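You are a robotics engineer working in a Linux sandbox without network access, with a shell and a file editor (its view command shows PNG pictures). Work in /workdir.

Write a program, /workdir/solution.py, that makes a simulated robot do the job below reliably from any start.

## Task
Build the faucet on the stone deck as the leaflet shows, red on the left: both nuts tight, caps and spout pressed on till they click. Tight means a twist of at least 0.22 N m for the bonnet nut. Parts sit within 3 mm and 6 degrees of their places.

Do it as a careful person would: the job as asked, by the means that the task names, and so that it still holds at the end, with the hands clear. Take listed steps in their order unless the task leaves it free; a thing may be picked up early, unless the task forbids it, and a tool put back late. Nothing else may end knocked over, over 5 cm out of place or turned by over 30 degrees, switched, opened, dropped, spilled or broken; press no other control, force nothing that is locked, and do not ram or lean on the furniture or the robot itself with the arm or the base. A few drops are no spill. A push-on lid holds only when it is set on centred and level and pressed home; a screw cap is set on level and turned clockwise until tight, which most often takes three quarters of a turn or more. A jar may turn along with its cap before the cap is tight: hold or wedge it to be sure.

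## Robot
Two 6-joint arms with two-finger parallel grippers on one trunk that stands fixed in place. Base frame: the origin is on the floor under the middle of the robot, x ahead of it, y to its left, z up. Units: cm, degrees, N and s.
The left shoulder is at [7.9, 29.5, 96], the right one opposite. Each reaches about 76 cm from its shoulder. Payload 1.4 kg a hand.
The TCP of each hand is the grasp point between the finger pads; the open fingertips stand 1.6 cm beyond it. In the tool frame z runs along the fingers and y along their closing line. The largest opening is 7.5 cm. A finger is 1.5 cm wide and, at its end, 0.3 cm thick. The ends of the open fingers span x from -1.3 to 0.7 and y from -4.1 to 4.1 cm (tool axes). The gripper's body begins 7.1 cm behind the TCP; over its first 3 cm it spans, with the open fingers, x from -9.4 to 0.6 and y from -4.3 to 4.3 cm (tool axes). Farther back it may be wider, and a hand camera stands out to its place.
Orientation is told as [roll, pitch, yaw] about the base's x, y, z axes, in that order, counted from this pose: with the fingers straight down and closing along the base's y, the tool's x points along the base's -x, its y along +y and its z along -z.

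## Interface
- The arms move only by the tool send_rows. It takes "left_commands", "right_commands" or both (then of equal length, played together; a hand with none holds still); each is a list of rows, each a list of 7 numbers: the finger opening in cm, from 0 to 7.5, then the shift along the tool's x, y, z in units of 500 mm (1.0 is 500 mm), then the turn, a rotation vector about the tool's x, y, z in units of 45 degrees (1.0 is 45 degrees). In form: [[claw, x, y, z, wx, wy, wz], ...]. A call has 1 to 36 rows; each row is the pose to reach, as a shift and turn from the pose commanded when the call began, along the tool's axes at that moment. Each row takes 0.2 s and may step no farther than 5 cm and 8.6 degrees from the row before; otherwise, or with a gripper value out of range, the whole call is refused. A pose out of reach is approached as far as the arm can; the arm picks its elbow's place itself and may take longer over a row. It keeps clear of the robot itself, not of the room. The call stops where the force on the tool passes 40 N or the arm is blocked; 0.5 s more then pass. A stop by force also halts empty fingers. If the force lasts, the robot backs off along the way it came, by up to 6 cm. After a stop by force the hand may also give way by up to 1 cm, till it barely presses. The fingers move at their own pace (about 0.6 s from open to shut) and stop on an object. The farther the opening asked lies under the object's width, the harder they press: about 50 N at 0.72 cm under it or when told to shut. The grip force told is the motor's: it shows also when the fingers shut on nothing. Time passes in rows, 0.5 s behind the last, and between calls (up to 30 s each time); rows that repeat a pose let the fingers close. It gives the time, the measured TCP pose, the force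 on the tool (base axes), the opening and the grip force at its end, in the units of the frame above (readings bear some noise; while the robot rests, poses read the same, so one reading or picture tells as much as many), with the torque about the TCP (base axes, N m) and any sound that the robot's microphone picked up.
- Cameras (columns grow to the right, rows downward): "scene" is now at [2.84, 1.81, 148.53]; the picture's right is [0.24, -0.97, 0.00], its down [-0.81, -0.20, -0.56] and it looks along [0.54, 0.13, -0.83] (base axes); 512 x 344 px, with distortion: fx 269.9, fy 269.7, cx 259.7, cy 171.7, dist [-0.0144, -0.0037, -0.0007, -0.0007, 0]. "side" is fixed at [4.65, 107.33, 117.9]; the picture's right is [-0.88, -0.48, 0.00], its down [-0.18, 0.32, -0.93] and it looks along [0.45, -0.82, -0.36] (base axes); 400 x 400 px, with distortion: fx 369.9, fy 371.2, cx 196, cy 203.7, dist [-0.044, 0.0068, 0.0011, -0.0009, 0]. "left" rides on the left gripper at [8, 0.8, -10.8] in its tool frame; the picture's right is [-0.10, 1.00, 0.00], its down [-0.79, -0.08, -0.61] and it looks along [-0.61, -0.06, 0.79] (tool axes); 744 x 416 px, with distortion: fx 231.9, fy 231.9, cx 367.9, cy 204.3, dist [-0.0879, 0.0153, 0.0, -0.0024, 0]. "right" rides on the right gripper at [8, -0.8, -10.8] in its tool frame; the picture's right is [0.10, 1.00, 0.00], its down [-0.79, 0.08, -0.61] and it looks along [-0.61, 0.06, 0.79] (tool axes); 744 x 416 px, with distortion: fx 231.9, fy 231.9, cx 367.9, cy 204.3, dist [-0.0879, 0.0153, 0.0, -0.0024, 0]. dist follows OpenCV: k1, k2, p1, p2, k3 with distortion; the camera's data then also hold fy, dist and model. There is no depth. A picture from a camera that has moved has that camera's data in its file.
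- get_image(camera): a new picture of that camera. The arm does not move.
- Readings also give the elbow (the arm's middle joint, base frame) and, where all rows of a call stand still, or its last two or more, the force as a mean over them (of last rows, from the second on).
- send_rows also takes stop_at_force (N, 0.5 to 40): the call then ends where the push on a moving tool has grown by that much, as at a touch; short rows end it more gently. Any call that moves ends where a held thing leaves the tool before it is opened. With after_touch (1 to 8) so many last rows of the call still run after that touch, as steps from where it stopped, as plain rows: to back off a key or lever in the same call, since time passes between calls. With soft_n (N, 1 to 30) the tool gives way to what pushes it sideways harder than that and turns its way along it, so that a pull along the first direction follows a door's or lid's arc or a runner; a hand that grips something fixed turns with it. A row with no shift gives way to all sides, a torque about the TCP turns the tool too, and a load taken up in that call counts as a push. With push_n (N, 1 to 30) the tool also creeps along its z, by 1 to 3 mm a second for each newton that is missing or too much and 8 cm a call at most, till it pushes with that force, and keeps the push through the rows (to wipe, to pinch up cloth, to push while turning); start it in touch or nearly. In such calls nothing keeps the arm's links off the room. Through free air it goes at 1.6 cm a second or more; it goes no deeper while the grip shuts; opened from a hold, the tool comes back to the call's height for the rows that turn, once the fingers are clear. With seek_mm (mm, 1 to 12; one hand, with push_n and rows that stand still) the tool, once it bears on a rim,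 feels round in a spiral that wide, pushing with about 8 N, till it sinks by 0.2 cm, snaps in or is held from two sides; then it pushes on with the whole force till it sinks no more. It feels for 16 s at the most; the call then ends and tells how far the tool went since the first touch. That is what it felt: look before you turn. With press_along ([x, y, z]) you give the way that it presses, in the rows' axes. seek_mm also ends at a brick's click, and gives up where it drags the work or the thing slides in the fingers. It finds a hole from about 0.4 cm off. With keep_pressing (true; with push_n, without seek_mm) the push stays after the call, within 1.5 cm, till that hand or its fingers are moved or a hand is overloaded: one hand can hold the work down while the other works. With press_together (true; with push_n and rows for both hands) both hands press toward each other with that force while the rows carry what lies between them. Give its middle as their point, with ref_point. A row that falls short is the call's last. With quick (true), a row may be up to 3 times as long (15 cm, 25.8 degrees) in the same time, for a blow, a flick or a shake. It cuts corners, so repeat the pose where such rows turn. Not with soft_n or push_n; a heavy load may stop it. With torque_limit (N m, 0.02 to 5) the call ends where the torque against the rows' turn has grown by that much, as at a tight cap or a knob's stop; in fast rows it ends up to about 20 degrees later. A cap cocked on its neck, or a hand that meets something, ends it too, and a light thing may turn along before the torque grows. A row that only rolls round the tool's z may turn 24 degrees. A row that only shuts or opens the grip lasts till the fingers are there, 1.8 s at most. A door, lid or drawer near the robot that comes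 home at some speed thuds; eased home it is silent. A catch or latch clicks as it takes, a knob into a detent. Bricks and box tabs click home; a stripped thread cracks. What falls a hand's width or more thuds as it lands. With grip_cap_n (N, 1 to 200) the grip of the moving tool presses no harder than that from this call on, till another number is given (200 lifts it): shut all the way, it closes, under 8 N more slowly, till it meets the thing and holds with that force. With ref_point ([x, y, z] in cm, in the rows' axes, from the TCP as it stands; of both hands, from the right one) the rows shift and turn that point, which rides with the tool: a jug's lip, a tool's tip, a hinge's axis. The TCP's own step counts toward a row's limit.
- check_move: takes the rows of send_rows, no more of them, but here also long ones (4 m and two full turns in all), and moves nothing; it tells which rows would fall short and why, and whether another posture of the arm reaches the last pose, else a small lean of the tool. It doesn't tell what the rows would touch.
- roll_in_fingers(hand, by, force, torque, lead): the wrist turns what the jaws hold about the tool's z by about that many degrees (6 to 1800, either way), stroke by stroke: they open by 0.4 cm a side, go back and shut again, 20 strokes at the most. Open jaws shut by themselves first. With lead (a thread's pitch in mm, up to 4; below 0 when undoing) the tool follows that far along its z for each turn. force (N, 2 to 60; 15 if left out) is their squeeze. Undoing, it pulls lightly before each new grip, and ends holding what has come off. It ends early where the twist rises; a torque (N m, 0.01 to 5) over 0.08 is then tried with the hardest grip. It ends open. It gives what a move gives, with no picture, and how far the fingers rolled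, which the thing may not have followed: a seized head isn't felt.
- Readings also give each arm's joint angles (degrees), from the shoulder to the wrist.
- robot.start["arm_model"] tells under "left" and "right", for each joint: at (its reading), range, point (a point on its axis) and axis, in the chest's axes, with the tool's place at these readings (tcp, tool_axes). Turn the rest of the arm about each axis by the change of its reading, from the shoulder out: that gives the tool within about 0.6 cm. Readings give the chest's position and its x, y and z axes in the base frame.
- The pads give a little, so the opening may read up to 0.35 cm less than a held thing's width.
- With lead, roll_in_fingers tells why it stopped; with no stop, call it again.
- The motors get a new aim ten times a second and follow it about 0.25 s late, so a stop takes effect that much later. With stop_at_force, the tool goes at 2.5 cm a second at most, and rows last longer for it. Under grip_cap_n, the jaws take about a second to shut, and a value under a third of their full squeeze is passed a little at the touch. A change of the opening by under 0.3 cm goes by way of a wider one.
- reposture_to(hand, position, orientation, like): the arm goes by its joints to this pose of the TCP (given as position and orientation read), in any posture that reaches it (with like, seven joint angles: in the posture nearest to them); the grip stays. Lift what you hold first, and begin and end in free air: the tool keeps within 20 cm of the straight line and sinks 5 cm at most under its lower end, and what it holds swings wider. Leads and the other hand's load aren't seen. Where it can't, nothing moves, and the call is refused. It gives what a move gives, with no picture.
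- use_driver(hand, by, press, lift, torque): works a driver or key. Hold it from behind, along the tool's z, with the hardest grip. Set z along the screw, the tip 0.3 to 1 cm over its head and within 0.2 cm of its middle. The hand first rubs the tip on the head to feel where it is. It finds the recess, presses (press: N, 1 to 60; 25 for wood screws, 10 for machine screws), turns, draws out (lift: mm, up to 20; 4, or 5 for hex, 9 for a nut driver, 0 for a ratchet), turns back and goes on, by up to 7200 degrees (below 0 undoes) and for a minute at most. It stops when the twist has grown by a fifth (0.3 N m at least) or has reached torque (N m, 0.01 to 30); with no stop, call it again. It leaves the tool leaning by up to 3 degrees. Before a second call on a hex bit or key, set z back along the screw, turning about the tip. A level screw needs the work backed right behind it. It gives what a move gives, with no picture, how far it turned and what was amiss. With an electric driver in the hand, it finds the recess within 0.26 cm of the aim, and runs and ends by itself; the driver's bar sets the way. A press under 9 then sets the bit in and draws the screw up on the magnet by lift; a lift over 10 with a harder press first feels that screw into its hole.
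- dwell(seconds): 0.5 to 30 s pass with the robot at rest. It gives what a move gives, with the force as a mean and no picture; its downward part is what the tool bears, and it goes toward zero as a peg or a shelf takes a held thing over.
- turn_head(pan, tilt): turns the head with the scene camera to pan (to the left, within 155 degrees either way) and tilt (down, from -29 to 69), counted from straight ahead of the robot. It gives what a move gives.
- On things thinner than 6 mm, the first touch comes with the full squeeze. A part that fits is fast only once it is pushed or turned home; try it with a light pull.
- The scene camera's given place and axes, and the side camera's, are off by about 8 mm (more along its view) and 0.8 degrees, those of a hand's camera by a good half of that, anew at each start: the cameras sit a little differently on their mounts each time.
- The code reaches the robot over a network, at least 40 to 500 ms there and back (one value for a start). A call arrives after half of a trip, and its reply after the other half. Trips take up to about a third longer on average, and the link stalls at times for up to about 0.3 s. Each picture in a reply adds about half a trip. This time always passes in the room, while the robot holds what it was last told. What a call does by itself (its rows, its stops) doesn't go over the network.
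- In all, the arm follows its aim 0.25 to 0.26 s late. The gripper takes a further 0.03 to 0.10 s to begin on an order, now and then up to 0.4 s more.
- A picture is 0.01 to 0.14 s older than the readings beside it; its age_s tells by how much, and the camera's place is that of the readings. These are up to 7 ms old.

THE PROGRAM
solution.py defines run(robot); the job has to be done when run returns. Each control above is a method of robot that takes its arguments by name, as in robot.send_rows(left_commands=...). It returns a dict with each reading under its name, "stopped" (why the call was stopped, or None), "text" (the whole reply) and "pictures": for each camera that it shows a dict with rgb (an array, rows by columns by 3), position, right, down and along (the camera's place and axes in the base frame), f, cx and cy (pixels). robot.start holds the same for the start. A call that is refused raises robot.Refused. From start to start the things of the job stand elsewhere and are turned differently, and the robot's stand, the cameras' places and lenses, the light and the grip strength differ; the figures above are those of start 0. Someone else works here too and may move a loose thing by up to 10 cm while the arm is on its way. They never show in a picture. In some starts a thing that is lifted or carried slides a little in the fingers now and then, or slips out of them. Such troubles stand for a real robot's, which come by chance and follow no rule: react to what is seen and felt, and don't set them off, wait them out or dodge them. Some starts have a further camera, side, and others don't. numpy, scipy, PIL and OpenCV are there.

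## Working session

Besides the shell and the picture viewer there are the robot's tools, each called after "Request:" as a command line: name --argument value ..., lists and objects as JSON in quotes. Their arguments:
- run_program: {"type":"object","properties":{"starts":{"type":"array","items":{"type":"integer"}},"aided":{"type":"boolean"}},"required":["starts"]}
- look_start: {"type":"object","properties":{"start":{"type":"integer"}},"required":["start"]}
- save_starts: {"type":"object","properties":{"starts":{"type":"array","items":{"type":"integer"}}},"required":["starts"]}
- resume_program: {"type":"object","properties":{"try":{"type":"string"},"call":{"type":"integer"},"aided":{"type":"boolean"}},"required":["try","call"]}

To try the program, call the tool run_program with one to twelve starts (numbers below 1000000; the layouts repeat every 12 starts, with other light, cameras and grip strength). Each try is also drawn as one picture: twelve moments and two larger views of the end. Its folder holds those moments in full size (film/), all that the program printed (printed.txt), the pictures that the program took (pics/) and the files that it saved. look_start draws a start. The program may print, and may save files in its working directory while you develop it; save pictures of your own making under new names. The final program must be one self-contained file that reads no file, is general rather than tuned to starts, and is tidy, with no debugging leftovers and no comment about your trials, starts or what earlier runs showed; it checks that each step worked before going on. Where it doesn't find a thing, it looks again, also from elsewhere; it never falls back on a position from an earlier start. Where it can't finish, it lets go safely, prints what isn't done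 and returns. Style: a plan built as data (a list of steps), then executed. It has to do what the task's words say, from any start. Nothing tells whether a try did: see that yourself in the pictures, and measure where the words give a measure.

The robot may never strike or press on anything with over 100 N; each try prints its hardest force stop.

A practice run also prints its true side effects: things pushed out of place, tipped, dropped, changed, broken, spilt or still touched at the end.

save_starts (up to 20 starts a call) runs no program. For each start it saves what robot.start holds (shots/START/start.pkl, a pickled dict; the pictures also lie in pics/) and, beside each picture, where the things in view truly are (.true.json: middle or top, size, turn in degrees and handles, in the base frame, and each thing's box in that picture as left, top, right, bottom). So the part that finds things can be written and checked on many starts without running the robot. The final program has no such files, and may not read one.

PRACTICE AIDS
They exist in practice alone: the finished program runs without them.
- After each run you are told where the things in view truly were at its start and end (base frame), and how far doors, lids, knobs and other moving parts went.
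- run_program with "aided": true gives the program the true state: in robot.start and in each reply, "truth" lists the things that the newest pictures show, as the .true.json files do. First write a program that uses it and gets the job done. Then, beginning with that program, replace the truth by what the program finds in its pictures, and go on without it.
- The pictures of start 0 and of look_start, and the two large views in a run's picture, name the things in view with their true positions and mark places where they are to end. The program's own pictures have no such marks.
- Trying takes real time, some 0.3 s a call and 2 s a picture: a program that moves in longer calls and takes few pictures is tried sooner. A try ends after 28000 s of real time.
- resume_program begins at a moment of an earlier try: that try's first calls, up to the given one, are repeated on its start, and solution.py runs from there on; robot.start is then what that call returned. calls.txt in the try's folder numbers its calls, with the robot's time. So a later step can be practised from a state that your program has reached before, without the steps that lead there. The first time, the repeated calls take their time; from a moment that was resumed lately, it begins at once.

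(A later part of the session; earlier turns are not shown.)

```bash
cd /workdir; cat src/50_kinematics.py | sed -n 1,145p; cat dev/spy.py
```

```text
# ----------------------------------------------------------------------------------------------
# The arms' build: six joints from the shoulder to the wrist.
# ----------------------------------------------------------------------------------------------

SIDES = ("left", "right")
OTHER = {"left": "right", "right": "left"}
MIRROR = {"left": -1.0, "right": 1.0}
SHOULDER = {"left": np.array([6.0, 30.0, 96.0]), "right": np.array([6.0, -30.0, 96.0])}
SHOULDER_ARM, UPPER_ARM, FOREARM, WRIST, ELBOW_KINK = 2.0, 26.4, 25.225, 7.4, 13.755
WRIST_IN_TOOL, LINK_RADIUS = np.array([-4.4, 0.0, -16.63]), 4.0
JOINT_RANGE = np.array([[-148, 173], [-88, 118], [ELBOW_KINK, 155], [-88, 88], [2, 178], [-118, 118]])
LEAST_SPARE = 0.55  # with less reach left over, the elbow may snap through
FINGERS_DOWN = np.diag([-1.0, 1.0, -1.0])
FINGERTIP, FINGER_END, PAD = np.array([(0.7, 0.0, 1.6), (0.1, 0.0, 1.6), (0.0, 0.0, 0.7)])
CAMERA_MOUNT = {side: upright((0, 0, 0), -5.6 * MIRROR[side]) @ frame((8.06, 0, -10.78), turn(Y * -37.73) @ turn(Z * 90))
                for side in SIDES}


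def leaning(yaw, lean):
    """The tool's axes with the fingers closing level and leaning from straight down toward yaw."""
    return turn(Z * yaw) @ turn(Y * -lean) @ FINGERS_DOWN


def forward(side, q):
    """The tool's pose, and a point and the axis of each joint."""
    mirror = MIRROR[side]
    swing, lift, elbow, pitch, splay, roll = np.radians(q)
    out = np.array([math.cos(mirror * swing), math.sin(mirror * swing), 0.0])
    across = np.array([-out[1], out[0], 0.0])
    slopes = lift + np.array([0, elbow - math.radians(ELBOW_KINK), elbow + pitch, elbow + pitch + math.pi / 2])
    upper, fore, wrist, under = np.outer(np.sin(slopes), out) + np.outer(np.cos(slopes), Z)
    points = np.cumsum([SHOULDER[side], SHOULDER_ARM * out, UPPER_ARM * upper, FOREARM * fore, WRIST * wrist, 0 * Z], axis=0)
    z = wrist * math.sin(splay) + across * mirror * math.cos(splay)
    x = under * math.cos(roll) + cross(z, under) * mirror * math.sin(roll)
    R = np.c_[x, cross(z, x), z]
    return frame(points[-1] - R @ WRIST_IN_TOOL, R), points, np.array([mirror * Z, across, across, across, mirror * under, mirror * z])


def solve(side, poses):
    """The joint angles for a pose, or for each of many, and the reach that is left over there."""
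    mirror, x, z = MIRROR[side], poses[..., :3, 0], poses[..., :3, 2]
    centre = poses[..., :3, :3] @ WRIST_IN_TOOL + poses[..., :3, 3] - SHOULDER[side]
    out = unit(centre * (1, 1, 0))
    slope = np.arctan2(dot(z, out), z[..., 2]) % (2 * np.pi)
    ahead, up = dot(centre, out) - SHOULDER_ARM - WRIST * np.sin(slope), centre[..., 2] - WRIST * np.cos(slope)
    span = np.hypot(ahead, up)
    bend = np.arccos(np.clip((span ** 2 - UPPER_ARM ** 2 - FOREARM ** 2) / (2 * UPPER_ARM * FOREARM), -1, 1))
    lift = np.arctan2(ahead, up) - np.arctan2(FOREARM * np.sin(bend), UPPER_ARM + FOREARM * np.cos(bend))
    elbow = bend + math.radians(ELBOW_KINK)
    under = out * np.cos(slope)[..., None] - Z * np.sin(slope)[..., None]
    q = (mirror * np.arctan2(out[..., 1], out[..., 0]), lift, elbow, slope - lift - elbow,
         np.arccos(np.clip(mirror * cross(out, z)[..., 2], -1, 1)), mirror * np.arctan2(dot(cross(under, x), z), dot(under, x)))
    return np.degrees(np.stack(q, axis=-1)), UPPER_ARM + FOREARM - span


def leeway(q):
    """How far the joints are from the ends of their ranges."""
    return np.minimum(q - JOINT_RANGE[:, 0], JOINT_RANGE[:, 1] - q).min(-1)


def links(side, poses):
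    """For each of these poses of the hand: points along the arm, from the wrist to halfway up the forearm."""
    _, lift, elbow, pitch, _, _ = np.radians(solve(side, poses)[0]).T[..., None]
    centre = poses[:, :3, :3] @ WRIST_IN_TOOL + poses[:, :3, 3]
    wrist, fore = (outward(side, centre) * np.sin(slope) + Z * np.cos(slope)
                   for slope in (lift + elbow + pitch, lift + elbow - math.radians(ELBOW_KINK)))
    return np.stack([centre - WRIST / 2 * wrist] + [centre - WRIST * wrist - up * fore for up in (0, 4.5, 9, 13.5)], axis=1)


def strain(side, poses):
    """How ill a pose suits the arm: endless if it is beyond its reach or its joints' ranges."""
    q, spare = solve(side, poses)
    fits = (spare > 0.8) & (leeway(q) > 7) & (abs(q[..., 4] - 90) < 65)
    return np.where(fits, 6 / np.maximum(spare, 0.1) + ((q[..., 4] - 90) / 50) ** 2 + (q[..., 5] / 100) ** 2, np.inf)


def outward(side, point):
    return unit((point - SHOULDER[side]) * (1, 1, 0))


def within_reach(side, pose, spare=2.0):
    """The pose, drawn in toward the shoulder as far as it must be."""
    while norm((pose[:3, 3] - SHOULDER[side])[:2]) > 15:
        q, left_over = solve(side, pose)
        if left_over >= spare and q[3] < JOINT_RANGE[3, 1] - 3:
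            break
        pose = shifted(pose, -0.3 * outward(side, pose[:3, 3]))
    return pose


def polar(side, bearing, radius, height, lean):
    return frame(SHOULDER[side] * (1, 1, 0) + turn(Z * bearing) @ (radius, 0, height), leaning(bearing, lean))


def hand_yaw(pose):
    return heading(cross(pose[:3, 1], Z))


def gravity_load(points, axes):
    """Roughly the torque of the arm's own weight on each joint, as a share of the most it bears."""
    masses = np.array([(points[1] + points[2]) / 2, (points[2] + points[3]) / 2, points[3], points[4]])
    weights = np.array([1.0, 1.0, 0.5, 1.0]) * (np.arange(6)[:, None] <= np.array([1, 2, 3, 5]))
    torques = np.einsum("jm,jmi,ji->j", weights, cross(masses - points[:, None], -Z), axes)
    return torques / np.array([1, 120, 60, 10, 10, 10])


# A finger's sections in the tool frame: z, its back in x, its inner and outer face in y.
FINGER_SECTIONS = [(1.35, -0.48, 0.0, 0.24), (0.05, -1.62, 0.0, 0.47), (-1.05, -2.34, 0.0, 0.66),
                   (-4.65, -5.95, 0.31, 2.14), (-7.1, -8.8, 0.31, 2.6)]
HAND_CORNERS = np.array([(x, sign * y, z) for x, y, z in ((0.1, 0.5, 1.6), (-9.4, 4.3, -7.1), (10, 1.2, -11)) for sign in (1, -1)])
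PALM = box((-9.4, -4.3, -10.1), (0.6, 4.3, -7.1))
BEHIND_PALM = tube([(-4.4, 0, -10), (-4.4, 0, -20)], LINK_RADIUS) + tube([(0, 0, -11.6), (10.5, 0, -11.6)], 2.0)


@lru_cache(64)
def fingers(gap):
    corners = np.array([[(0.66, outer, z), (back, inner, z), (0.66, inner, z), (back, (inner + outer) / 2, z)]
                        for z, back, inner, outer in FINGER_SECTIONS]).reshape(-1, 3)
    end = np.r_[corners[:12], [(x, y, 1.6) for x in (-0.2, 0.35) for y in (0, 0.2)]]
    parts = (end, [(0, 2), (0, 4), (1, 5), (4, 8), (5, 9)]), (corners[8:16], [(0, 4), (1, 5)]), (corners[12:], [])
    return joined([block((points + (0, gap / 2, 0)) * (1, side, 1), lines) for side in (1, -1) for points, lines in parts])


def chain(a, b):
    """Balls (x, y, z, radius) from a to b, close enough to stand for a rod."""
    a, b = np.array(a, float), np.array(b, float)
    return np.linspace(a, b, math.ceil(norm(b[:3] - a[:3]) / max(0.45, (a[3] + b[3]) / 2)) + 1)


@lru_cache(64)
def hand_balls(side, *gaps):
    """Balls that fill the hand, its camera and the wrist, with the fingers at each of these openings."""
    rods = []
    for z, back, inner, outer in FINGER_SECTIONS:
        r = (outer - inner) / 2
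        rods.append([(0.66 - r, inner + r, z, r), (back / 2, inner + 0.8 * r, z, 0.8 * r), (back + r / 2, inner + r / 2, z, r / 2)])
    finger = np.vstack([chain(*ends) for near, far in zip(rods, rods[1:]) for ends in zip(near, far)]
                       + [chain((-0.15, 0.1, 1.5, 0.1), (0.3, 0.1, 1.5, 0.1))])
    balls = [(finger + (0, gap / 2, 0, 0)) * (1, sign, 1, 1) for gap in gaps for sign in (1, -1)]
    balls += [chain((x, -2.8, -8.6, 1.9), (x, 2.8, -8.6, 1.9)) for x in np.linspace(-7.9, -0.9, 4)]
    cube = apply(CAMERA_MOUNT[side], list(itertools.product((-1.0, 0, 1.0), (-1.0, 1.0), (-2.3, -0.3))))
    return np.vstack(balls + [np.c_[cube, np.full(len(cube), 0.45)], chain((0, 0, -11.6, 1.0), (8.8, 0, -11.6, 1.0)),
                              chain((-4.4, 0, -11, 3.5), (-4.4, 0, -19, LINK_RADIUS))])


import pickle, time, os, io, traceback
np.set_printoptions(precision=2, suppress=True, linewidth=250)
TRUE_NAME = {'deck': 'faucet deck', 'tall base': 'tall handle base', 'gasket': 'spout gasket', 'low base': 'low spout base', 'spout': 'gooseneck spout'}
RESUME = None
ONLY = None
_print = print
def print(*a):
    with open("trace.txt", "a") as f: _print(*a, file=f)


class Spy:
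    def __init__(self, robot):
        self._r, self.start, self.Refused, self.calls, self.truth, self.time, self.log, self.looks = robot, robot.start, robot.Refused, 0, None, 0, [], []
    def __getattr__(self, name):
        if name.startswith("__"): raise AttributeError(name)
        f = getattr(self._r, name)
        def call(**kw):
            self.calls += 1
            try: r = f(**kw)
            except self.Refused as e: print(f"    [{self.calls}] REFUSED {name}: {e}"[:200]); raise
            self.time = r.get("time", self.time)
            if name == "get_image": self.truth, self.pic = r.get("truth"), r["pictures"][kw["camera"]]
            else:
                self.last = r
                ex = [l for l in r["text"].split("\n") if l and not l.startswith(("left", "right", "chest", "head", "time", "stops so"))]
                if ex: print(f"    [{self.calls}]", " | ".join(ex)[:260])
            return r
        return call


def true_of(w, thing):
    sc = w.scene; c = apply(sc.pose(thing), (-4.05 if thing.kind is SPOUT else 0, 0, thing.kind.height / 2))
    ts = [t for t in w.robot.truth or [] if t["name"] == TRUE_NAME.get(thing.kind.name, thing.kind.name)]
    return (min(ts, key=lambda t: norm(np.array(t["centre"]) - c)) if ts else None), c


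def gauge(w):
    t, c = true_of(w, w.scene.deck)
    if t: w.true_deck = upright((*t["centre"][:2], 74), t["yaw"] + 90)
    return w.true_deck @ inverse(w.scene.pose(w.scene.deck)) if hasattr(w, "true_deck") else np.eye(4)


def tell(w, thing):
    t, c = true_of(w, thing)
    if not t: return "(no truth)"
    G = gauge(w); e = apply(G, c) - t["centre"]; s = f"err {e} tilt {t['tilt']}/{angle_between(w.scene.pose(thing)[:3, 2], Z):.0f}"
    if thing.kind.period: s += f" yawerr {wrap(heading((G @ w.scene.pose(thing))[:3, 0]) - t['yaw'] - 90, thing.kind.period):.0f}"
    if thing.holder is not None and hasattr(w, "true_deck"):
        s += f" deckpos {apply(inverse(w.true_deck), t['centre'])[:2]} foot {t['foot_top_z'][0] - 74 - SLAB_TOP:.1f}"
        if thing.kind.period: s += f" yaw {wrap(t['yaw'] + 90 - heading(w.true_deck[:3, 0]), thing.kind.period):.0f}"
    return s


def patch(cls, name):
    def deco(f):
        old = getattr(cls, name)
        setattr(cls, name, lambda self, *a, **k: f(old, self, *a, **k))
    return deco

SCORES = []
@patch(Scene, "match")
def _(old, self, shot, thing, *a, **k):
    r = old(self, shot, thing, *a, **k); SCORES.append((thing, r[0].score, r[0].share)); return r


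class Keeper(pickle.Pickler):
    def persistent_id(self, obj):
        if isinstance(obj, Spy): return "robot"
        if isinstance(obj, (type, Kind)) and getattr(obj, "__module__", "") == Kind.__module__ or isinstance(obj, Kind):
            for k, v in globals().items():
                if v is obj: return k

def dumps(obj):
    f = io.BytesIO(); Keeper(f).dump(obj); return f.getvalue()

def loads(data, robot=None):
    u = pickle.Unpickler(io.BytesIO(data)); u.persistent_load = lambda k: robot if k == "robot" else globals()[k]; return u.load()


@patch(Worker, "look")
def _(old, self, arm, *things):
    SCORES.clear(); view = arm.look()
    os.makedirs("looks", exist_ok=True)
    pic = dict(self.robot.pic); pic["rgb"] = cv2.imencode(".png", pic["rgb"][..., ::-1])[1]
    leg, self.leg = self.leg, None
    open(f"looks/{self.robot.calls:04d}.pkl", "wb").write(dumps(dict(pic=pic, worker=self, side=arm.side, things=things, truth=self.robot.truth)))
    self.leg = leg; arm.look = lambda: view; SEEN.clear()
    try: shot = old(self, arm, *things)
    finally: del arm.look
    if things:
        main = things[-1]; sc = lambda t: "/".join(f"{s:.2f}"[1:] for th, s, sh in SCORES if th is t)
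        print(f"    look[{self.robot.calls}]", " ".join(f"{''.join(x[0] for x in t.kind.name.split())}:{'FT'[int(SEEN[t])]}{sc(t)}" for t in things if SEEN.get(t) is not None), tell(self, main) if self.scene.known([main]) else "")
    return shot

SEEN = {}
@patch(Scene, "observe")
def _(old, self, shot, thing, *a, **k):
    SEEN[thing] = old(self, shot, thing, *a, **k); return SEEN[thing]

@patch(Fitter, "search")
def _(old, self, thing, post):
    n = self.robot.calls
    try: old(self, thing, post)
    finally:
        ts = [(t["centre"], t["tilt"]) for t in self.robot.truth or [] if t["name"] == TRUE_NAME.get(thing.kind.name, thing.kind.name)]
        print(f"  searched[{n}] {thing.kind.name}: truth {ts}", (self.scene.foot(thing), "fitted" * thing.fitted, tell(self, thing)) if self.scene.known([thing]) else "NOT FOUND")

@patch(Worker, "drag")
def _(old, self, thing, hook, slide):
    print(f"  drag {thing.kind.name} at {self.scene.foot(thing)} {hook} {slide}"); return old(self, thing, hook, slide)

DROPS = {}
@patch(Worker, "pick_up")
def _(old, self, thing, hold):
    old(self, thing, hold); arm = thing.holder; start = int(os.getcwd().split("start")[-1])
    for drop in DROPS.get(start, []):
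        if drop[0] is thing.kind:
            DROPS[start].remove(drop); print("  FORCED DROP", drop[1:])
            hand = arm.hand().pose; spot = min(free_spots(self.scene, thing), key=lambda p: norm(p - hand[:3, 3]) + 50 * (p[2] > 78) * (len(drop) < 4))
            goal = swung(hand, turn(hand[:3, 1] * drop[2]), hand[:3, 3]); goal[:3, 3] = spot + Z * drop[1]
            self.travel(arm, within_reach(arm.side, goal, 2)); arm.grip(7.5); self.checked(arm, arm.grip(0.0))

def hold_text(h, T):
    H = h.hand(T); return f"{h.side} lean {h.grip.lean} tip {h.grip.tip}{f' bite {h.grip.bite}' * bool(h.grip.bite)} off {wrap(hand_yaw(H) - heading(outward(h.side, T[:3, 3]))):.0f} spare {solve(h.side, H)[1]:.1f}{' head-on' * h.head_on}"

@patch(Worker, "approach")
def _(old, self, thing, hold):
    print(f"  approach {thing.kind.name} at {self.scene.foot(thing)}", hold_text(hold, self.scene.pose(thing))); return old(self, thing, hold)

@patch(Worker, "creep")
def _(old, self, arm, miss, way, backs):
    n = self.robot.calls; old(self, arm, miss, way, backs); print(f"    crept in {self.robot.calls - n}, miss", miss() + way * backs[-1])

@patch(Worker, "shut")
def _(old, self, arm, thing):
    try: old(self, arm, thing)
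    finally: print(f"    shut gap {arm.gap} force {self.robot.last[arm.side + '_gripper_force']}")

@patch(Worker, "set_down")
def _(old, self, arm, hold, pose, rest):
    print(f"  set_down at {pose[:3, 3]} tilt {angle_between(pose[:3, 2], Z):.0f}", hold_text(hold, pose)); return old(self, arm, hold, pose, rest)

@patch(Fitter, "insert")
def _(old, self, arm, hold, post):
    print(f"  insert", hold_text(hold, self.on_axis(self.held(arm).kind, post, SEATS[self.held(arm).kind].height))); return old(self, arm, hold, post)

@patch(Fitter, "slip_on")
def _(old, self, arm, hold, post):
    print(f"  slip_on", hold_text(hold, self.on_axis(self.held(arm).kind, post, SEATS[self.held(arm).kind].height))); return old(self, arm, hold, post)

@patch(Arm, "align")
def _(old, self, goal, pivot, rise, *a, **o):
    before = step_between(self.hand().pose, goal, pivot); r = old(self, goal, pivot, rise, *a, **o)
    print(f"    align[{self.robot.calls}] {o.get('push_n', '')} rise {rise:.2f} {before[:2]}{before[3:].round(0)} -> {step_between(self.hand().pose, goal, pivot).round(1)} F {self.force}")
    return r

@patch(Fitter, "swing")
def _(old, self, arm, pose, angle, **o):
    r = old(self, arm, pose, angle, **o)
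    if o: print(f"    swung to {wrap(hand_yaw(arm.hand().pose) - hand_yaw(self.holds[arm].hand(pose))):.0f} of {angle:.0f} F {arm.force} T {arm.torque} gap {arm.gap}")
    return r

@patch(Arm, "press")
def _(old, self, force, rows, *a, **o):
    r = old(self, force, rows, *a, **o); w = self.robot.worker; th = w.held(self)
    print(f"    press[{self.robot.calls}] {force} {o or ''} F {self.force} gap {self.gap}", "foot", apply(inverse(w.scene.pose(w.scene.deck)), w.scene.foot(th)) - Z * SLAB_TOP if th else "")
    return r

@patch(Arm, "play")
def _(old, self, aims, **o):
    lost = self.aim_lost; r = old(self, aims, **o)
    self.robot.log.append(dict(call=self.robot.calls, side=self.side, aim=aims[-1], lost=lost, read=self.read, F=self.force, T=self.torque, gap=self.gap, o=o, n=len(aims), stopped=r, t=self.robot.time))
    return r

@patch(Worker, "survey")
def _(old, self, things):
    try: old(self, things)
    finally:
        sc = self.scene; print("  surveyed, missing:", [t.kind.name for t in sc.things if not sc.known([t])])
        if self.robot.truth and sc.known([sc.deck]):
            G = gauge(self); print("  off:", [(t.kind.name, round(norm(apply(G, c) - tr["centre"]), 1)) for t in sc.known(sc.parts) for tr, c in [true_of(self, t)] if tr and norm(apply(G, c) - tr["centre"]) > 0.7])


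def checkpoint(fitter, index):
    fitter.leg = None; open(f"state_{index}.pkl", "wb").write(dumps((fitter, fitter.robot.calls))); pickle.dump(fitter.robot.log, open("moves.pkl", "wb"))


def run(robot):
    spy = Spy(robot); first = 0; start = int(os.getcwd().split("start")[-1])
    if RESUME:
        fitter, spy.calls = loads(open(f"/workdir/runs/{RESUME[0]}/state_{RESUME[1]}.pkl", "rb").read(), spy); first = RESUME[1]
    else: fitter = Fitter(spy)
    spy.worker = fitter; failed = []
    try:
        for index, step in enumerate(PLAN):
            if index < first or ONLY and not ONLY(start, index, step): continue
            checkpoint(fitter, index); print(f"STEP {index} {describe(step)} call {spy.calls} t {spy.time} cpu {time.process_time():.0f}")
            if step[1:] and step[1:] in [PLAN[i][1:] for i in failed]: continue
            try: ok = carry_out(fitter, step)
            except Exception: print(traceback.format_exc()); ok = False
            if not ok:
                failed.append(index); print("FAILED", index)
                if len(failed) > 2 or index == 0: break
                with contextlib.suppress(Mishap): fitter.recover()
                if not carry_out(fitter, ("stand_clear",)): break
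        carry_out(fitter, ("stand_clear",))
    except Exception: print(traceback.format_exc()); failed.append("crash")
    with contextlib.suppress(Exception): print("CLICKED", [p for p in POSTS if fitter.clicked(p)])
    checkpoint(fitter, "end"); print("END", failed, f"calls {spy.calls} t {spy.time} cpu {time.process_time():.0f}"); _print("END", failed, f"calls {spy.calls} t {spy.time} cpu {time.process_time():.0f}")
```

```bash
cd /workdir; awk '/STEP 33/,0' runs/023_start4/trace.txt | cut -c1-210 | head -150
```

```text
STEP 33 fit spout shank call 94 t 229.9 cpu 98
  approach spout at [ 62.58 -19.89  74.22] right lean 65 tip 4.2 off 67 spare 2.4 head-on
    look[97] d:T.67 t:T.76 eh:T.68/.68 bc:T.59/.58 bn:T.49/.51 s:T.82 err [ 0.39 -0.   -0.15] tilt 0/0 yawerr 0
    look[99] s:T.80 err [ 0.43  0.   -0.17] tilt 0/1 yawerr 0
    crept in 4, miss [-0.02  0.05 -0.06]
    shut gap 2.1 force 54.8
    look[106] s:T.43/.44 err [ 0.7  -0.12  0.17] tilt 1/3 yawerr 2 deckpos [ -1.24 -38.89] foot 0.1 yaw -4
  slip_on right lean 65 tip 4.2 off 5 spare 4.4 head-on
    look[108] d:T.74/.76 s:T.41/.42 err [ 0.35  0.01 -0.07] tilt 1/2 yawerr 2 deckpos [-5.03  1.47] foot 8.5 yaw -30
    align[109]  rise -0.23 [0.19 0.73][ 2. -1. -0.] -> [ 0.4  0.5  0.8  1.4 -1.1  0.2] F [ 1.8  0.2 -0.9]
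    align[110]  rise -0.07 [0.41 0.56][ 1. -1.  0.] -> [-0.   0.  -0.1 -0.1  0.   0.1] F [-1.9 -1.9 -0.3]
    look[112] d:T.74 g:T.85 lb:T.44 s:T.36/.41 err [ 0.19  0.07 -0.08] tilt 3/1 yawerr 1 deckpos [-4.81  1.75] foot 7.8 yaw -30
    look[114] d:T.72/.73 g:T.96 lb:T.47 s:T.40/.41 err [0.13 0.06 0.04] tilt 3/1 yawerr 1 deckpos [-4.81  1.75] foot 7.8 yaw -30
    align[115]  rise -0.40 [0.05 0.01][-1.  1.  0.] -> [-0.3 -0.4 -0.1 -1.3  0.8  0.1] F [-9.5 -8.6 -3.3]
    look[116] d:T.73/.73 g:T.93 lb:T.47 s:T.38/.38 err [ 0.1   0.04 -0.01] tilt 3/2 yawerr 1 deckpos [-4.49  2.14] foot 7.9 yaw -30
    align[117]  rise -0.40 [-0.25 -0.43][-2.  1.  0.] -> [ 0.  -0.2  0.4 -0.6 -0.   0. ] F [-8.8 -9.2 -4. ]
    look[118] d:T.73/.73 g:T.94 lb:T.50 s:T.42/.42 err [0.04 0.1  0.01] tilt 1/1 yawerr 1 deckpos [-4.6   1.94] foot 7.6 yaw -30
    align[119]  rise -0.40 [ 0.01 -0.2 ][-1.  0.  0.] -> [ 0.1 -0.   0.4 -0.  -0.4 -0. ] F [-9.3 -8.8 -3.5]
    look[120] d:T.73/.73 g:T.95 lb:T.49 s:T.40/.40 err [0.14 0.01 0.03] tilt 1/1 yawerr 1 deckpos [-4.8   1.95] foot 7.3 yaw -30
    align[121]  rise -0.40 [ 0.15 -0.04][-0. -0. -0.] -> [ 0.2  0.   0.7  0.3 -0.7  0. ] F [-7.9 -7.  -2.8]
    look[122] d:T.73/.73 g:T.96 lb:T.44 s:T.42/.41 err [ 0.15  0.   -0.03] tilt 1/1 yawerr 2 deckpos [-4.8   1.95] foot 6.6 yaw -30
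    align[123]  rise -0.40 [0.18 0.01][ 0. -1.  0.] -> [ 0.2  0.3  0.8  0.9 -0.4 -0.1] F [-0.7 -0.5  0.1]
    look[124] d:T.74/.74 g:T.89 lb:T.49 s:T.40/.41 err [ 0.08 -0.    0.  ] tilt 1/1 yawerr 2 deckpos [-4.81  1.75] foot 5.8 yaw -30
    align[125]  rise -0.05 [0.2  0.29][ 1. -0. -0.] -> [-0.2  0.  -0.2  0.1  0.4  0. ] F [-0.6  0.7  0.1]
    look[126] d:T.74/.74 g:T.93 lb:T.48 s:T.42/.41 err [ 0.14 -0.    0.01] tilt 2/0 yawerr 2 deckpos [-4.6   1.94] foot 6.0 yaw -30
    align[127]  rise -0.40 [-0.15 -0.01][ 0.  0. -0.] -> [-0.1  0.   0.5  0.2  0.1 -0.1] F [-4.7 -3.5 -1.1]
    look[128] d:T.75/.74 g:T.94 lb:T.49 s:T.43/.44 err [ 0.06 -0.04  0.1 ] tilt 1/0 yawerr 2 deckpos [-4.6   1.94] foot 5.4 yaw -30
    align[129]  rise -0.40 [-0.04  0.03][ 0.  0. -0.] -> [-0.1 -0.1  0.2 -0.1  0.3 -0.2] F [-0.3  0.8  0.1]
    look[130] d:T.74/.73 g:T.93 lb:T.47 s:T.42/.42 err [ 0.07 -0.01 -0.05] tilt 2/0 yawerr 2 deckpos [-4.6   2.04] foot 5.3 yaw -30
    align[131]  rise -0.40 [-0.08 -0.14][-0.  0. -0.] -> [-0.2 -0.2  0.  -0.7  0.8 -0.1] F [0.  0.2 2.3]
    look[132] d:T.73/.73 g:T.93 lb:T.45 s:T.41/.41 err [ 0.15 -0.12 -0.06] tilt 1/1 yawerr 2 deckpos [-4.59  2.14] foot 5.3 yaw -30
    align[133]  rise -0.40 [-0.2 -0.2][-1.  1. -0.] -> [-0.1 -0.3  0.1 -0.9  0.6 -0.1] F [2.5 1.6 3.2]
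    look[134] d:T.73/.73 g:T.93 lb:T.45 s:T.41/.41 err [ 0.11 -0.08 -0.08] tilt 1/1 yawerr 2 deckpos [-4.59  2.14] foot 5.3 yaw -30
    align[135]  rise -0.40 [-0.14 -0.26][-1.  1. -0.] -> [-0.1 -0.3  0.1 -0.6  0.3 -0.1] F [-10.8 -10.    0.6]
    look[136] d:T.74/.73 g:T.94 lb:T.47 s:T.41/.41 err [ 0.11 -0.02 -0.09] tilt 1/1 yawerr 2 deckpos [-4.59  2.14] foot 5.4 yaw -30
    align[137]  rise -0.40 [-0.11 -0.3 ][-1.  0. -0.] -> [-0.2 -0.2  0.1 -0.7  0.5  0. ] F [3.6 2.8 4.7]
    look[138] d:T.71/.71 g:T.93 lb:T.44 s:T.42/.43 err [ 0.17 -0.1  -0.01] tilt 1/1 yawerr 2 deckpos [-4.59  2.14] foot 5.3 yaw -30
    align[139]  rise -0.40 [-0.19 -0.23][-1.  0. -0.] -> [-0.1 -0.3  0.1 -0.7  0.5 -0. ] F [-2.5 -1.8  3.7]
    look[140] d:T.74/.73 g:T.94 lb:T.46 s:T.43/.43 err [ 0.1  -0.06 -0.04] tilt 1/1 yawerr 2 deckpos [-4.59  2.14] foot 5.3 yaw -30
fit spout shank: the spout does not go on
  slip_on right lean 65 tip 4.2 off 5 spare 4.4 head-on
    look[143] d:T.72/.73 lb:T.50 s:T.42/.42 err [ 0.18 -0.2  -0.04] tilt 4/4 yawerr 2 deckpos [-5.32  1.58] foot 8.0 yaw -30
    align[144]  rise 0.00 [0.87 0.92][ 3. -3. -0.] -> [ 0.2  0.2 -0.   0.4 -0.5 -0. ] F [ 3.4  2.7 -0.5]
    align[145]  rise -0.19 [0.22 0.18][ 0. -1. -0.] -> [-0.1 -0.1 -0.1 -0.4  0.3  0. ] F [-5.9 -4.5 -1.5]
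    look[147] d:T.70/.70 g:T.89 lb:T.41 s:T.36/.36 err [ 0.09 -0.22 -0.06] tilt 1/1 yawerr 2 deckpos [-4.59  2.14] foot 8.1 yaw -30
    look[149] d:T.73/.73 g:T.94 lb:T.42 s:T.41/.41 err [ 0.07 -0.2  -0.03] tilt 1/1 yawerr 2 deckpos [-4.59  2.14] foot 8.0 yaw -30
    align[150]  rise -0.40 [-0.08 -0.08][-0.  0.  0.] -> [-0.1 -0.2  0.1 -0.4  0.6 -0.1] F [-2.7 -1.9 -1.5]
    look[151] d:T.73/.73 g:T.94 lb:T.43 s:T.41/.41 err [ 0.05 -0.11 -0.05] tilt 2/1 yawerr 2 deckpos [-4.59  2.14] foot 7.9 yaw -30
    align[152]  rise -0.40 [-0.09 -0.19][-0.  1. -0.] -> [-0.2 -0.1  0.3 -0.2  0.6 -0.1] F [-1.5 -2.4 -0.3]
    look[153] d:T.75/.74 g:T.94 lb:T.44 s:T.43/.43 err [ 0.13 -0.14 -0.02] tilt 2/0 yawerr 2 deckpos [-4.59  2.14] foot 7.6 yaw -30
    align[154]  rise -0.40 [-0.17 -0.13][-0.  1. -0.] -> [-0.2 -0.1  0.3 -0.   0.4  0.1] F [-0.2  0.  -0.5]
    look[155] d:T.73/.73 g:T.94 lb:T.44 s:T.41/.41 err [ 0.16 -0.06 -0.04] tilt 2/0 yawerr 2 deckpos [-4.6   2.04] foot 7.3 yaw -30
    align[156]  rise -0.40 [-0.17 -0.07][-0.  0.  0.] -> [-0.   0.1  0.5  0.4 -0.1  0. ] F [-2.3 -1.7 -2.2]
    look[157] d:T.72/.72 g:T.96 lb:T.48 s:T.43/.44 err [ 0.13 -0.09  0.05] tilt 2/0 yawerr 2 deckpos [-4.7   1.95] foot 6.9 yaw -30
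    align[158]  rise -0.40 [0.01 0.1 ][ 0. -0.  0.] -> [ 0.1  0.2  0.6  0.6 -0.5  0. ] F [0.4 0.3 1.4]
    look[159] d:T.72/.72 g:T.96 lb:T.49 s:T.42/.42 err [ 0.14 -0.02  0.01] tilt 2/1 yawerr 2 deckpos [-4.81  1.85] foot 6.3 yaw -30
    align[160]  rise -0.05 [0.14 0.17][ 1. -0. -0.] -> [ 0.   0.2  0.3  0.4 -0.2  0. ] F [-7.3 -5.8 -1.1]
    look[161] d:T.73/.73 g:T.97 lb:T.46 s:T.41/.41 err [ 0.1  -0.18 -0.02] tilt 2/1 yawerr 2 deckpos [-4.7   1.95] foot 6.0 yaw -30
    align[162]  rise -0.05 [0.06 0.19][ 0. -0. -0.] -> [-0.   0.   0.  -0.   0.1  0. ] F [1.9 2.6 0. ]
    look[163] d:T.72/.72 g:T.94 lb:T.45 s:T.41/.40 err [ 0.04 -0.09  0.04] tilt 2/0 yawerr 2 deckpos [-4.6   1.94] foot 6.0 yaw -30
    align[164]  rise -0.40 [-0.02  0.05][-0.  0. -0.] -> [-0.  -0.1  0.2 -0.1  0.2 -0. ] F [-2.8 -2.1  0. ]
    look[165] d:T.73/.73 g:T.94 lb:T.46 s:T.42/.40 err [0.04 0.   0.02] tilt 2/0 yawerr 2 deckpos [-4.6   1.94] foot 5.8 yaw -30
    align[166]  rise -0.40 [-0.03 -0.05][-0.  0.  0.] -> [-0.1 -0.1  0.4 -0.3  0.3  0. ] F [2.1 1.3 0.3]
    look[167] d:T.73/.73 g:T.93 lb:T.45 s:T.43/.43 err [ 0.08 -0.06 -0.  ] tilt 1/1 yawerr 2 deckpos [-4.6   2.04] foot 5.4 yaw -30
    align[168]  rise -0.40 [-0.08 -0.11][-0.  0.  0.] -> [-0.2 -0.2  0.1 -0.5  0.2 -0. ] F [-12.3 -10.4  -0.6]
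    look[169] d:T.73/.74 g:T.95 lb:T.45 s:T.43/.43 err [ 0.15 -0.07 -0.06] tilt 1/1 yawerr 2 deckpos [-4.59  2.14] foot 5.3 yaw -30
    align[170]  rise -0.40 [-0.14 -0.25][-1.  0. -0.] -> [-0.2 -0.2  0.  -0.8  0.5 -0.2] F [-9.2 -7.2  0.6]
    look[171] d:T.74/.74 g:T.96 lb:T.45 s:T.42/.43 err [ 0.1  -0.09 -0.07] tilt 1/1 yawerr 2 deckpos [-4.59  2.14] foot 5.3 yaw -30
    align[172]  rise -0.40 [-0.13 -0.27][-1.  1. -0.] -> [-0.  -0.3  0.  -0.8  0.5 -0.2] F [-4.6 -6.   0.8]
    look[173] d:T.74/.74 g:T.96 lb:T.47 s:T.42/.41 err [ 0.01 -0.08 -0.08] tilt 1/1 yawerr 2 deckpos [-4.59  2.14] foot 5.3 yaw -30
    align[174]  rise -0.40 [-0.05 -0.27][-1.  1. -0.] -> [-0.2 -0.1  0.  -0.7  0.4 -0.1] F [-3.8 -1.6  1.3]
    look[175] d:T.75/.75 g:T.95 lb:T.47 s:T.42/.43 err [ 0.12 -0.17  0.01] tilt 1/1 yawerr 2 deckpos [-4.59  2.14] foot 5.3 yaw -30
    align[176]  rise -0.40 [-0.15 -0.17][-1.  0. -0.] -> [ 0.  -0.1  0.5 -0.3 -0.  -0. ] F [-7.2 -6.3 -1.5]
    look[177] d:T.74/.75 g:T.94 lb:T.49 s:T.42/.44 err [ 0.11 -0.1   0.02] tilt 1/1 yawerr 2 deckpos [-4.7   2.05] foot 4.8 yaw -30
    align[178]  rise -0.40 [ 0.03 -0.08][-0. -0. -0.] -> [ 0.1 -0.1  0.3 -0.  -0.1 -0.1] F [2.6 2.1 0.6]
    look[179] d:T.72/.72 g:T.93 lb:T.45 s:T.41/.42 err [ 0.04 -0.07 -0.03] tilt 1/1 yawerr 2 deckpos [-4.7   2.05] foot 4.6 yaw -30
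fit spout shank: the spout does not go on
  slip_on right lean 65 tip 4.2 off 5 spare 4.4 head-on
    look[182] d:T.72/.73 lb:T.50 s:T.42/.43 err [ 0.12 -0.21 -0.04] tilt 4/4 yawerr 2 deckpos [-5.22  1.58] foot 7.9 yaw -30
    align[183]  rise 0.00 [0.86 0.95][ 3. -3.  0.] -> [ 0.2  0.1  0.1  0.2 -0.3  0.2] F [ 9.   7.5 -1.6]
fit spout shank: the right hand fell short
  slip_on right lean 65 tip 4.2 off 5 spare 4.4 head-on
    look[187] d:T.73/.73 s:T.42/.43 err [ 0.09 -0.27 -0.05] tilt 4/4 yawerr 2 deckpos [-5.22  1.58] foot 8.3 yaw -30
    align[188]  rise 0.00 [0.86 0.98][ 3. -3.  0.] -> [ 0.1 -0.1 -0.3 -0.   0.1  0.1] F [0.3 1.1 1. ]
    align[189]  rise -0.80 [ 0.11 -0.09][-0.  0.  0.] -> [-0.1 -0.   0.8 -0.2  0.2  0.1] F [-0.1  0.6  0.8]
    look[191] d:T.71 g:T.77 lb:T.43 s:T.40/.43 err [ 0.03 -0.07 -0.05] tilt 2/0 yawerr 2 deckpos [-4.6   2.04] foot 7.6 yaw -30
    look[193] d:T.72/.73 g:T.94 lb:T.43 s:T.42/.42 err [ 0.03 -0.08  0.01] tilt 2/0 yawerr 2 deckpos [-4.6   2.04] foot 7.5 yaw -30
    align[194]  rise -0.40 [-0.03 -0.08][-0.  0.  0.] -> [-0.2  0.   0.4 -0.   0.2  0.1] F [-1.3 -1.1 -0.4]
    look[195] d:T.72/.72 g:T.93 lb:T.43 s:T.41/.41 err [ 0.06 -0.17 -0.03] tilt 1/0 yawerr 2 deckpos [-4.5   2.04] foot 7.3 yaw -30
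    align[196]  rise -0.40 [-0.15  0.02][-0.  0.  0.] -> [0.  0.1 0.6 0.1 0.  0.1] F [-2.2 -1.8 -0.6]
    look[197] d:T.68/.68 g:T.93 lb:T.42 s:T.42/.42 err [ 0.03 -0.1  -0.02] tilt 1/0 yawerr 2 deckpos [-4.6   1.94] foot 6.8 yaw -30
    align[198]  rise -0.40 [-0.01  0.07][0. 0. 0.] -> [ 0.  -0.   0.4  0.1  0.1 -0. ] F [1.3 1.3 0.1]
    look[199] d:T.73/.73 g:T.94 lb:T.45 s:T.43/.41 err [ 0.   -0.03  0.01] tilt 1/0 yawerr 2 deckpos [-4.6   1.94] foot 6.4 yaw -30
    align[200]  rise -0.40 [ 0.02 -0.01][ 0.  0. -0.] -> [-0.1  0.   0.4  0.1 -0.1  0. ] F [-9.7 -7.7 -1.9]
    look[201] d:T.74/.74 g:T.93 lb:T.45 s:T.42/.42 err [ 0.07 -0.06  0.05] tilt 1/1 yawerr 2 deckpos [-4.6   1.94] foot 6.0 yaw -30
    align[202]  rise -0.40 [-0.03  0.02][ 0. -0. -0.] -> [-0.   0.1  0.2  0.  -0.1 -0.1] F [-3.6 -1.9 -0.6]
    look[203] d:T.73/.73 g:T.93 lb:T.44 s:T.41/.41 err [ 0.02 -0.11 -0.  ] tilt 1/1 yawerr 2 deckpos [-4.6   1.94] foot 5.8 yaw -30
    align[204]  rise -0.40 [0.01 0.05][ 0. -0. -0.] -> [ 0.  -0.2  0.4 -0.2  0.1 -0.2] F [ 0.4  0.  -0.2]
    look[205] d:T.74/.73 g:T.94 lb:T.44 s:T.43/.42 err [-0.1  -0.01 -0.04] tilt 1/0 yawerr 2 deckpos [-4.5   2.04] foot 5.5 yaw -30
    align[206]  rise -0.40 [ 0.01 -0.18][-0.  0. -0.] -> [-0.2 -0.2  0.1 -0.7  0.6 -0.2] F [2.4 1.4 2.7]
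    look[207] d:T.76 g:T.94 lb:T.45 s:T.41/.42 err [ 0.08 -0.04 -0.06] tilt 2/1 yawerr 2 deckpos [-4.6   2.04] foot 5.3 yaw -30
    align[208]  rise -0.40 [-0.13 -0.22][-1.  1. -0.] -> [-0.1 -0.3  0.  -0.8  0.7 -0.3] F [3.3 1.8 4.1]
    look[209] d:T.75/.75 g:T.95 lb:T.47 s:T.41/.40 err [ 0.02  0.02 -0.07] tilt 1/1 yawerr 2 deckpos [-4.6   2.04] foot 5.3 yaw -30
    align[210]  rise -0.40 [-0.08 -0.28][-1.  1. -0.] -> [-0.1 -0.3  0.  -0.5  0.5 -0.3] F [-12.1  -9.7  -0.1]
    look[211] d:T.74/.74 g:T.94 lb:T.46 s:T.41/.42 err [ 0.09 -0.07 -0.07] tilt 1/1 yawerr 2 deckpos [-4.59  2.14] foot 5.4 yaw -30
    align[212]  rise -0.40 [-0.12 -0.27][-1.  0. -0.] -> [-0.2 -0.2  0.1 -0.4  0.4 -0.1] F [-7.  -6.7  2. ]
    look[213] d:T.74/.73 g:T.94 lb:T.44 s:T.41/.42 err [ 0.13 -0.12 -0.09] tilt 1/1 yawerr 2 deckpos [-4.59  2.14] foot 5.3 yaw -30
    align[214]  rise -0.40 [-0.16 -0.21][-0.  0. -0.] -> [-0.2 -0.2  0.1 -0.7  0.5 -0.1] F [3.  3.  4.6]
    look[215] d:T.73/.73 g:T.94 lb:T.44 s:T.41/.42 err [ 0.11 -0.13 -0.11] tilt 1/1 yawerr 2 deckpos [-4.59  2.14] foot 5.3 yaw -30
    align[216]  rise -0.40 [-0.15 -0.22][-1.  1. -0.] -> [-0.1 -0.2  0.  -0.7  0.5 -0.2] F [-8.5 -6.   2.9]
    look[217] d:T.76 g:T.91 lb:T.45 s:T.41/.42 err [ 0.11 -0.11 -0.11] tilt 1/1 yawerr 2 deckpos [-4.59  2.14] foot 5.4 yaw -30
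fit spout shank: the spout does not go on
  slip_on right lean 65 tip 4.2 off 5 spare 4.4 head-on
    look[220] d:T.73/.74 s:T.42/.42 err [ 0.15 -0.23 -0.01] tilt 4/4 yawerr 2 deckpos [-5.22  1.58] foot 8.2 yaw -30
    align[221]  rise 0.00 [0.78 0.9 ][ 2. -3.  0.] -> [ 0.2  0.2 -0.1  0.4 -0.4  0. ] F [ 0.   0.6 -0.5]
    align[222]  rise -0.47 [0.19 0.17][ 0. -0.  0.] -> [-0.1 -0.2  0.2 -0.2  0.3  0. ] F [ 0.8 -0.5  0.8]
    look[224] d:T.77 g:T.91 lb:T.46 s:T.37/.38 err [ 0.01 -0.11 -0.01] tilt 1/1 yawerr 2 deckpos [-4.49  2.14] foot 8.0 yaw -30
    look[226] d:T.74/.74 g:T.92 lb:T.45 s:T.41/.41 err [ 0.03 -0.13  0.08] tilt 1/1 yawerr 2 deckpos [-4.49  2.14] foot 7.9 yaw -30
    align[227]  rise -0.40 [-0.13 -0.16][-0.  0.  0.] -> [-0.1  0.1  0.8 -0.   0.1  0.2] F [-2.1 -1.  -1.6]
    look[228] d:T.70/.69 g:T.91 lb:T.44 s:T.42/.42 err [ 0.06 -0.13  0.02] tilt 1/0 yawerr 2 deckpos [-4.6   1.94] foot 7.2 yaw -30
    align[229]  rise -0.40 [-0.05  0.08][-0.  0.  0.] -> [-0.  -0.1  0.1 -0.   0.2 -0.1] F [-2.9 -2.6  0.3]
    look[230] d:T.74/.74 g:T.93 lb:T.48 s:T.41/.41 err [ 0.02 -0.1   0.01] tilt 1/0 yawerr 2 deckpos [-4.6   2.04] foot 7.1 yaw -30
    align[231]  rise -0.40 [-0.02 -0.06][-0.  0. -0.] -> [-0.1  0.   0.3  0.1  0.1  0.1] F [ 0.7  0.7 -0.1]
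    look[232] d:T.74/.74 g:T.93 lb:T.47 s:T.43/.43 err [ 0.07 -0.07  0.04] tilt 1/0 yawerr 2 deckpos [-4.6   1.94] foot 6.8 yaw -30
    align[233]  rise -0.40 [-0.05  0.03][0. 0. 0.] -> [0.  0.  0.4 0.1 0.1 0. ] F [1.1 0.  1.4]
    look[234] d:T.74/.74 g:T.94 lb:T.48 s:T.42/.41 err [-0.02 -0.05  0.02] tilt 1/0 yawerr 2 deckpos [-4.6   1.94] foot 6.4 yaw -30
    align[235]  rise -0.40 [0.03 0.01][0. 0. 0.] -> [ 0.  -0.   0.3  0.1  0.1  0.1] F [-0.1  0.1  0.8]
    look[236] d:T.75/.75 g:T.93 lb:T.48 s:T.38/.40 err [ 0.02 -0.03  0.02] tilt 1/0 yawerr 2 deckpos [-4.6   1.94] foot 6.1 yaw -30
    align[237]  rise -0.40 [ 0. -0.][0. 0. 0.] -> [-0.1  0.1  0.6  0.2 -0.2 -0. ] F [-6.2 -5.2 -0.3]
    look[238] d:T.73/.73 g:T.92 lb:T.47 s:T.44/.44 err [ 0.12 -0.11  0.02] tilt 1/1 yawerr 2 deckpos [-4.6   1.94] foot 5.5 yaw -30
    align[239]  rise -0.40 [-0.08  0.06][ 0. -0. -0.] -> [-0.1  0.   0.1 -0.2  0.1 -0.2] F [-0.4  0.3  0.6]
    look[240] d:T.74/.75 g:T.93 lb:T.49 s:T.42/.43 err [ 0.11 -0.19 -0.01] tilt 1/1 yawerr 2 deckpos [-4.6   2.04] foot 5.4 yaw -30
    align[241]  rise -0.40 [-0.1  0. ][-0.  0. -0.] -> [ 0.  -0.3  0.1 -0.6  0.5 -0.4] F [1.5 1.5 4.5]
    look[242] d:T.74/.75 g:T.92 lb:T.46 s:T.42/.41 err [ 0.06  0.01 -0.04] tilt 1/1 yawerr 3 deckpos [-4.7   2.05] foot 5.3 yaw -30
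    align[243]  rise -0.40 [-0.   -0.27][-1.  0. -0.] -> [-0.1 -0.3  0.1 -0.7  0.6 -0.4] F [-11.9 -11.5   0.3]
    look[244] d:T.74/.74 g:T.91 lb:T.48 s:T.43/.44 err [ 0.03 -0.08 -0.07] tilt 1/1 yawerr 3 deckpos [-4.59  2.14] foot 5.3 yaw -30
    align[245]  rise -0.40 [-0.08 -0.3 ][-1.  1. -0.] -> [-0.  -0.3  0.1 -0.6  0.5 -0.4] F [-6.  -5.8  3.4]
    look[246] d:T.74/.74 g:T.91 lb:T.47 s:T.43/.43 err [-0.01 -0.04 -0.09] tilt 1/1 yawerr 3 deckpos [-4.59  2.14] foot 5.3 yaw -30
    align[247]  rise -0.40 [-0.02 -0.31][-1.  0. -0.] -> [-0.1 -0.2  0.1 -0.6  0.5 -0.1] F [-2.9 -2.2  5.7]
    look[248] d:T.75/.74 g:T.93 lb:T.46 s:T.42/.42 err [ 0.07 -0.08 -0.11] tilt 1/1 yawerr 2 deckpos [-4.59  2.14] foot 5.3 yaw -30
    align[249]  rise -0.40 [-0.1  -0.26][-1.  0. -0.] -> [-0.2 -0.2  0.  -0.8  0.5  0. ] F [-2.4 -2.2  4.7]
    look[250] d:T.73/.73 g:T.94 lb:T.45 s:T.41/.42 err [ 0.13 -0.13 -0.1 ] tilt 1/1 yawerr 2 deckpos [-4.59  2.14] foot 5.3 yaw -30
    align[251]  rise -0.40 [-0.16 -0.23][-1.  0. -0.] -> [-0.1 -0.1  0.7  0.  -0.2  0.3] F [-6.6 -6.1 -1.6]
    look[252] d:T.74/.72 g:T.95 lb:T.48 s:T.42/.42 err [ 0.1  -0.15  0.01] tilt 2/1 yawerr 2 deckpos [-4.59  2.14] foot 4.5 yaw -30
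fit spout shank: the spout does not go on
  slip_on right lean 65 tip 4.2 off 5 spare 4.4 head-on
fit spout shank: the right hand fell short
  slip_on right lean 65 tip 4.2 off 5 spare 4.4 head-on
    look[258] d:T.74/.75 s:T.40/.41 err [ 0.12 -0.26 -0.  ] tilt 4/4 yawerr 2 deckpos [-5.22  1.58] foot 8.7 yaw -30
    align[259]  rise -0.31 [0.81 0.94][ 2. -3.  0.] -> [ 0.   0.1  0.4  0.4 -0.   0.1] F [-1.8 -2.6 -0.7]
```

```bash
cd /workdir; for d in runs/0{15,16,17,18,19,20,21,22}_start*; do [ -f $d/trace.txt ] && awk -v d=$d '/STEP .* fit spout/{f=1;next} /STEP/{f=0} f&&/insert|slip_on|press\[|fit spout/{print d": "$0}' $d/trace.txt | sed 's/runs\///' | cut -c1-150; done | head -70
```

```text
021_start1:   insert right lean 71 tip 10.6 off -2 spare 4.1
021_start1:     press[784] 8  F [3.5 3.7 5.3] gap 2.15 foot [0.4  1.1  5.76]
021_start1:     press[785] 8 {'seek_mm': 4} F [-1.9 -1.7  2.3] gap 2.15 foot [0.63 1.28 4.91]
021_start11:   insert right lean 71 tip 10.6 off -8 spare 7.3
021_start11:     press[778] 8  F [-1.4 -1.3  5.8] gap 2.13 foot [-0.08  0.9   5.54]
021_start11:     press[779] 8 {'seek_mm': 4} F [-1.5 -0.7  1.9] gap 2.13 foot [0.34 1.25 4.59]
021_start14: fit spout shank: the spout slipped out of the fingers
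021_start14: fit spout shank: cannot find the spout
021_start14: fit spout shank: cannot find the spout
021_start14: fit spout shank: cannot find the spout
021_start14: fit spout shank: cannot find the spout
021_start14: fit spout shank: cannot find the spout
021_start14: fit spout shank: cannot find the spout
021_start17:   insert right lean 78 tip 10.6 off -5 spare 5.2
021_start17:     press[660] 8  F [-2.2 -2.7  5.4] gap 2.16 foot [-1.    0.06  2.95]
021_start24:   insert left lean 71 tip 10.6 off 2 spare 24.7
021_start24:     press[688] 8  F [-15.3   0.7   4.6] gap 2.16 foot [-0.6  -0.08  3.06]
021_start24:     press[689] 14  F [-16.2   0.5  12.5] gap 2.16 foot [ 0.24 -0.05  3.01]
021_start24:     press[690] 21  F [-17.1   2.2  16.4] gap 2.16 foot [ 1.57 -0.05  3.08]
021_start24:     press[691] 28  F [-26.8   1.   12.5] gap 2.16 foot [1.55 0.11 3.14]
021_start24:     press[692] 1  F [-14.8   0.2   4.3] gap 2.16 foot [1.46 0.16 3.25]
021_start3:   insert left lean 71 tip 10.6 off 5 spare 26.7
021_start3:     press[695] 8  F [-2.3  0.3  5.8] gap 2.16 foot [ 1.08 -0.26  5.42]
021_start3:     press[696] 8 {'seek_mm': 4} F [-3.3  1.7  8.9] gap 2.16 foot [ 2.45 -0.42  5.45]
021_start3: fit spout shank: the spout does not go on
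021_start3:   insert left lean 71 tip 10.6 off 5 spare 26.7
021_start3:     press[712] 8  F [-9.2  1.2  8. ] gap 2.16 foot [-0.92  0.02  5.63]
021_start3:     press[713] 8 {'seek_mm': 4} F [-12.1   0.1   8.3] gap 2.16 foot [-1.67  0.05  2.49]
021_start3:     press[714] 14  F [-21.4   1.   14.7] gap 2.16 foot [-1.66  0.04  2.39]
021_start3:     press[715] 21  F [-27.2   0.6  27.2] gap 2.16 foot [-1.76  0.07  1.76]
021_start3:     press[716] 28  F [-22.3  -0.8  14.4] gap 2.16 foot [-1.56  0.07  2.39]
021_start3:     press[717] 1  F [-5.4  0.1  7.7] gap 2.16 foot [-1.68  0.09  2.54]
021_start4:   insert right lean 78 tip 10.6 off -40 spare 2.7
021_start4: fit spout shank: the right arm would be stretched too far
021_start4:   insert right lean 78 tip 10.6 off -40 spare 2.7
021_start4: fit spout shank: the right arm would be stretched too far
021_start4:   insert right lean 78 tip 10.6 off -40 spare 2.7
021_start4: fit spout shank: the right arm would be stretched too far
021_start4:   insert right lean 78 tip 10.6 off -40 spare 2.7
021_start4: fit spout shank: the right arm would be stretched too far
021_start4:   insert right lean 78 tip 10.6 off -40 spare 2.7
021_start4: fit spout shank: the right arm would be stretched too far
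021_start4:   insert right lean 78 tip 10.6 off -40 spare 2.7
021_start4: fit spout shank: the right arm would be stretched too far
021_start4:   insert right lean 78 tip 10.6 off -40 spare 2.7
021_start4: fit spout shank: the right arm would be stretched too far
021_start4:     press[694] 3  F [-5.2 -1.4  3.6] gap 2.15 foot [  3.04 -39.25  -6.37]
021_start7:   insert right lean 71 tip 10.6 off -44 spare 4.0
021_start7:     press[677] 8  F [-5.2 -1.6  7.3] gap 2.15 foot [-0.78 -0.3   2.63]
021_start7:     press[678] 14  F [-9.1  1.5  9.6] gap 2.15 foot [-0.33 -0.26  2.45]
021_start7:     press[679] 1  F [-8.3  0.7  1.5] gap 2.15 foot [-0.46 -0.29  2.63]
021_start8:   insert right lean 71 tip 10.6 off -45 spare 6.8
021_start8:     press[629] 8  F [-6.9 -2.2  4.3] gap 2.16 foot [-0.58 -0.39  2.51]
021_start8:     press[630] 1  F [-10.2  -8.4   1. ] gap 2.16 foot [-0.65 -0.44  2.53]
022_start11: fit spout shank: the spout slipped out of the fingers
022_start11: fit spout shank: cannot find the spout
022_start11: fit spout shank: cannot find the spout
022_start11: fit spout shank: cannot find the spout
022_start11: fit spout shank: cannot find the spout
022_start11: fit spout shank: cannot find the spout
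022_start11: fit spout shank: cannot find the spout
022_start3: fit spout shank: the spout is not where it was
022_start3: fit spout shank: the spout is not where it was
022_start3: fit spout shank: the spout is not where it was
022_start3: fit spout shank: the spout is not where it was
022_start3: fit spout shank: the spout is not where it was
022_start3: fit spout shank: the spout is not where it was
022_start3: fit spout shank: the fingers missed the spout
022_start4:   slip_on right lean 78 tip 10.6 off -40 spare 2.9
```

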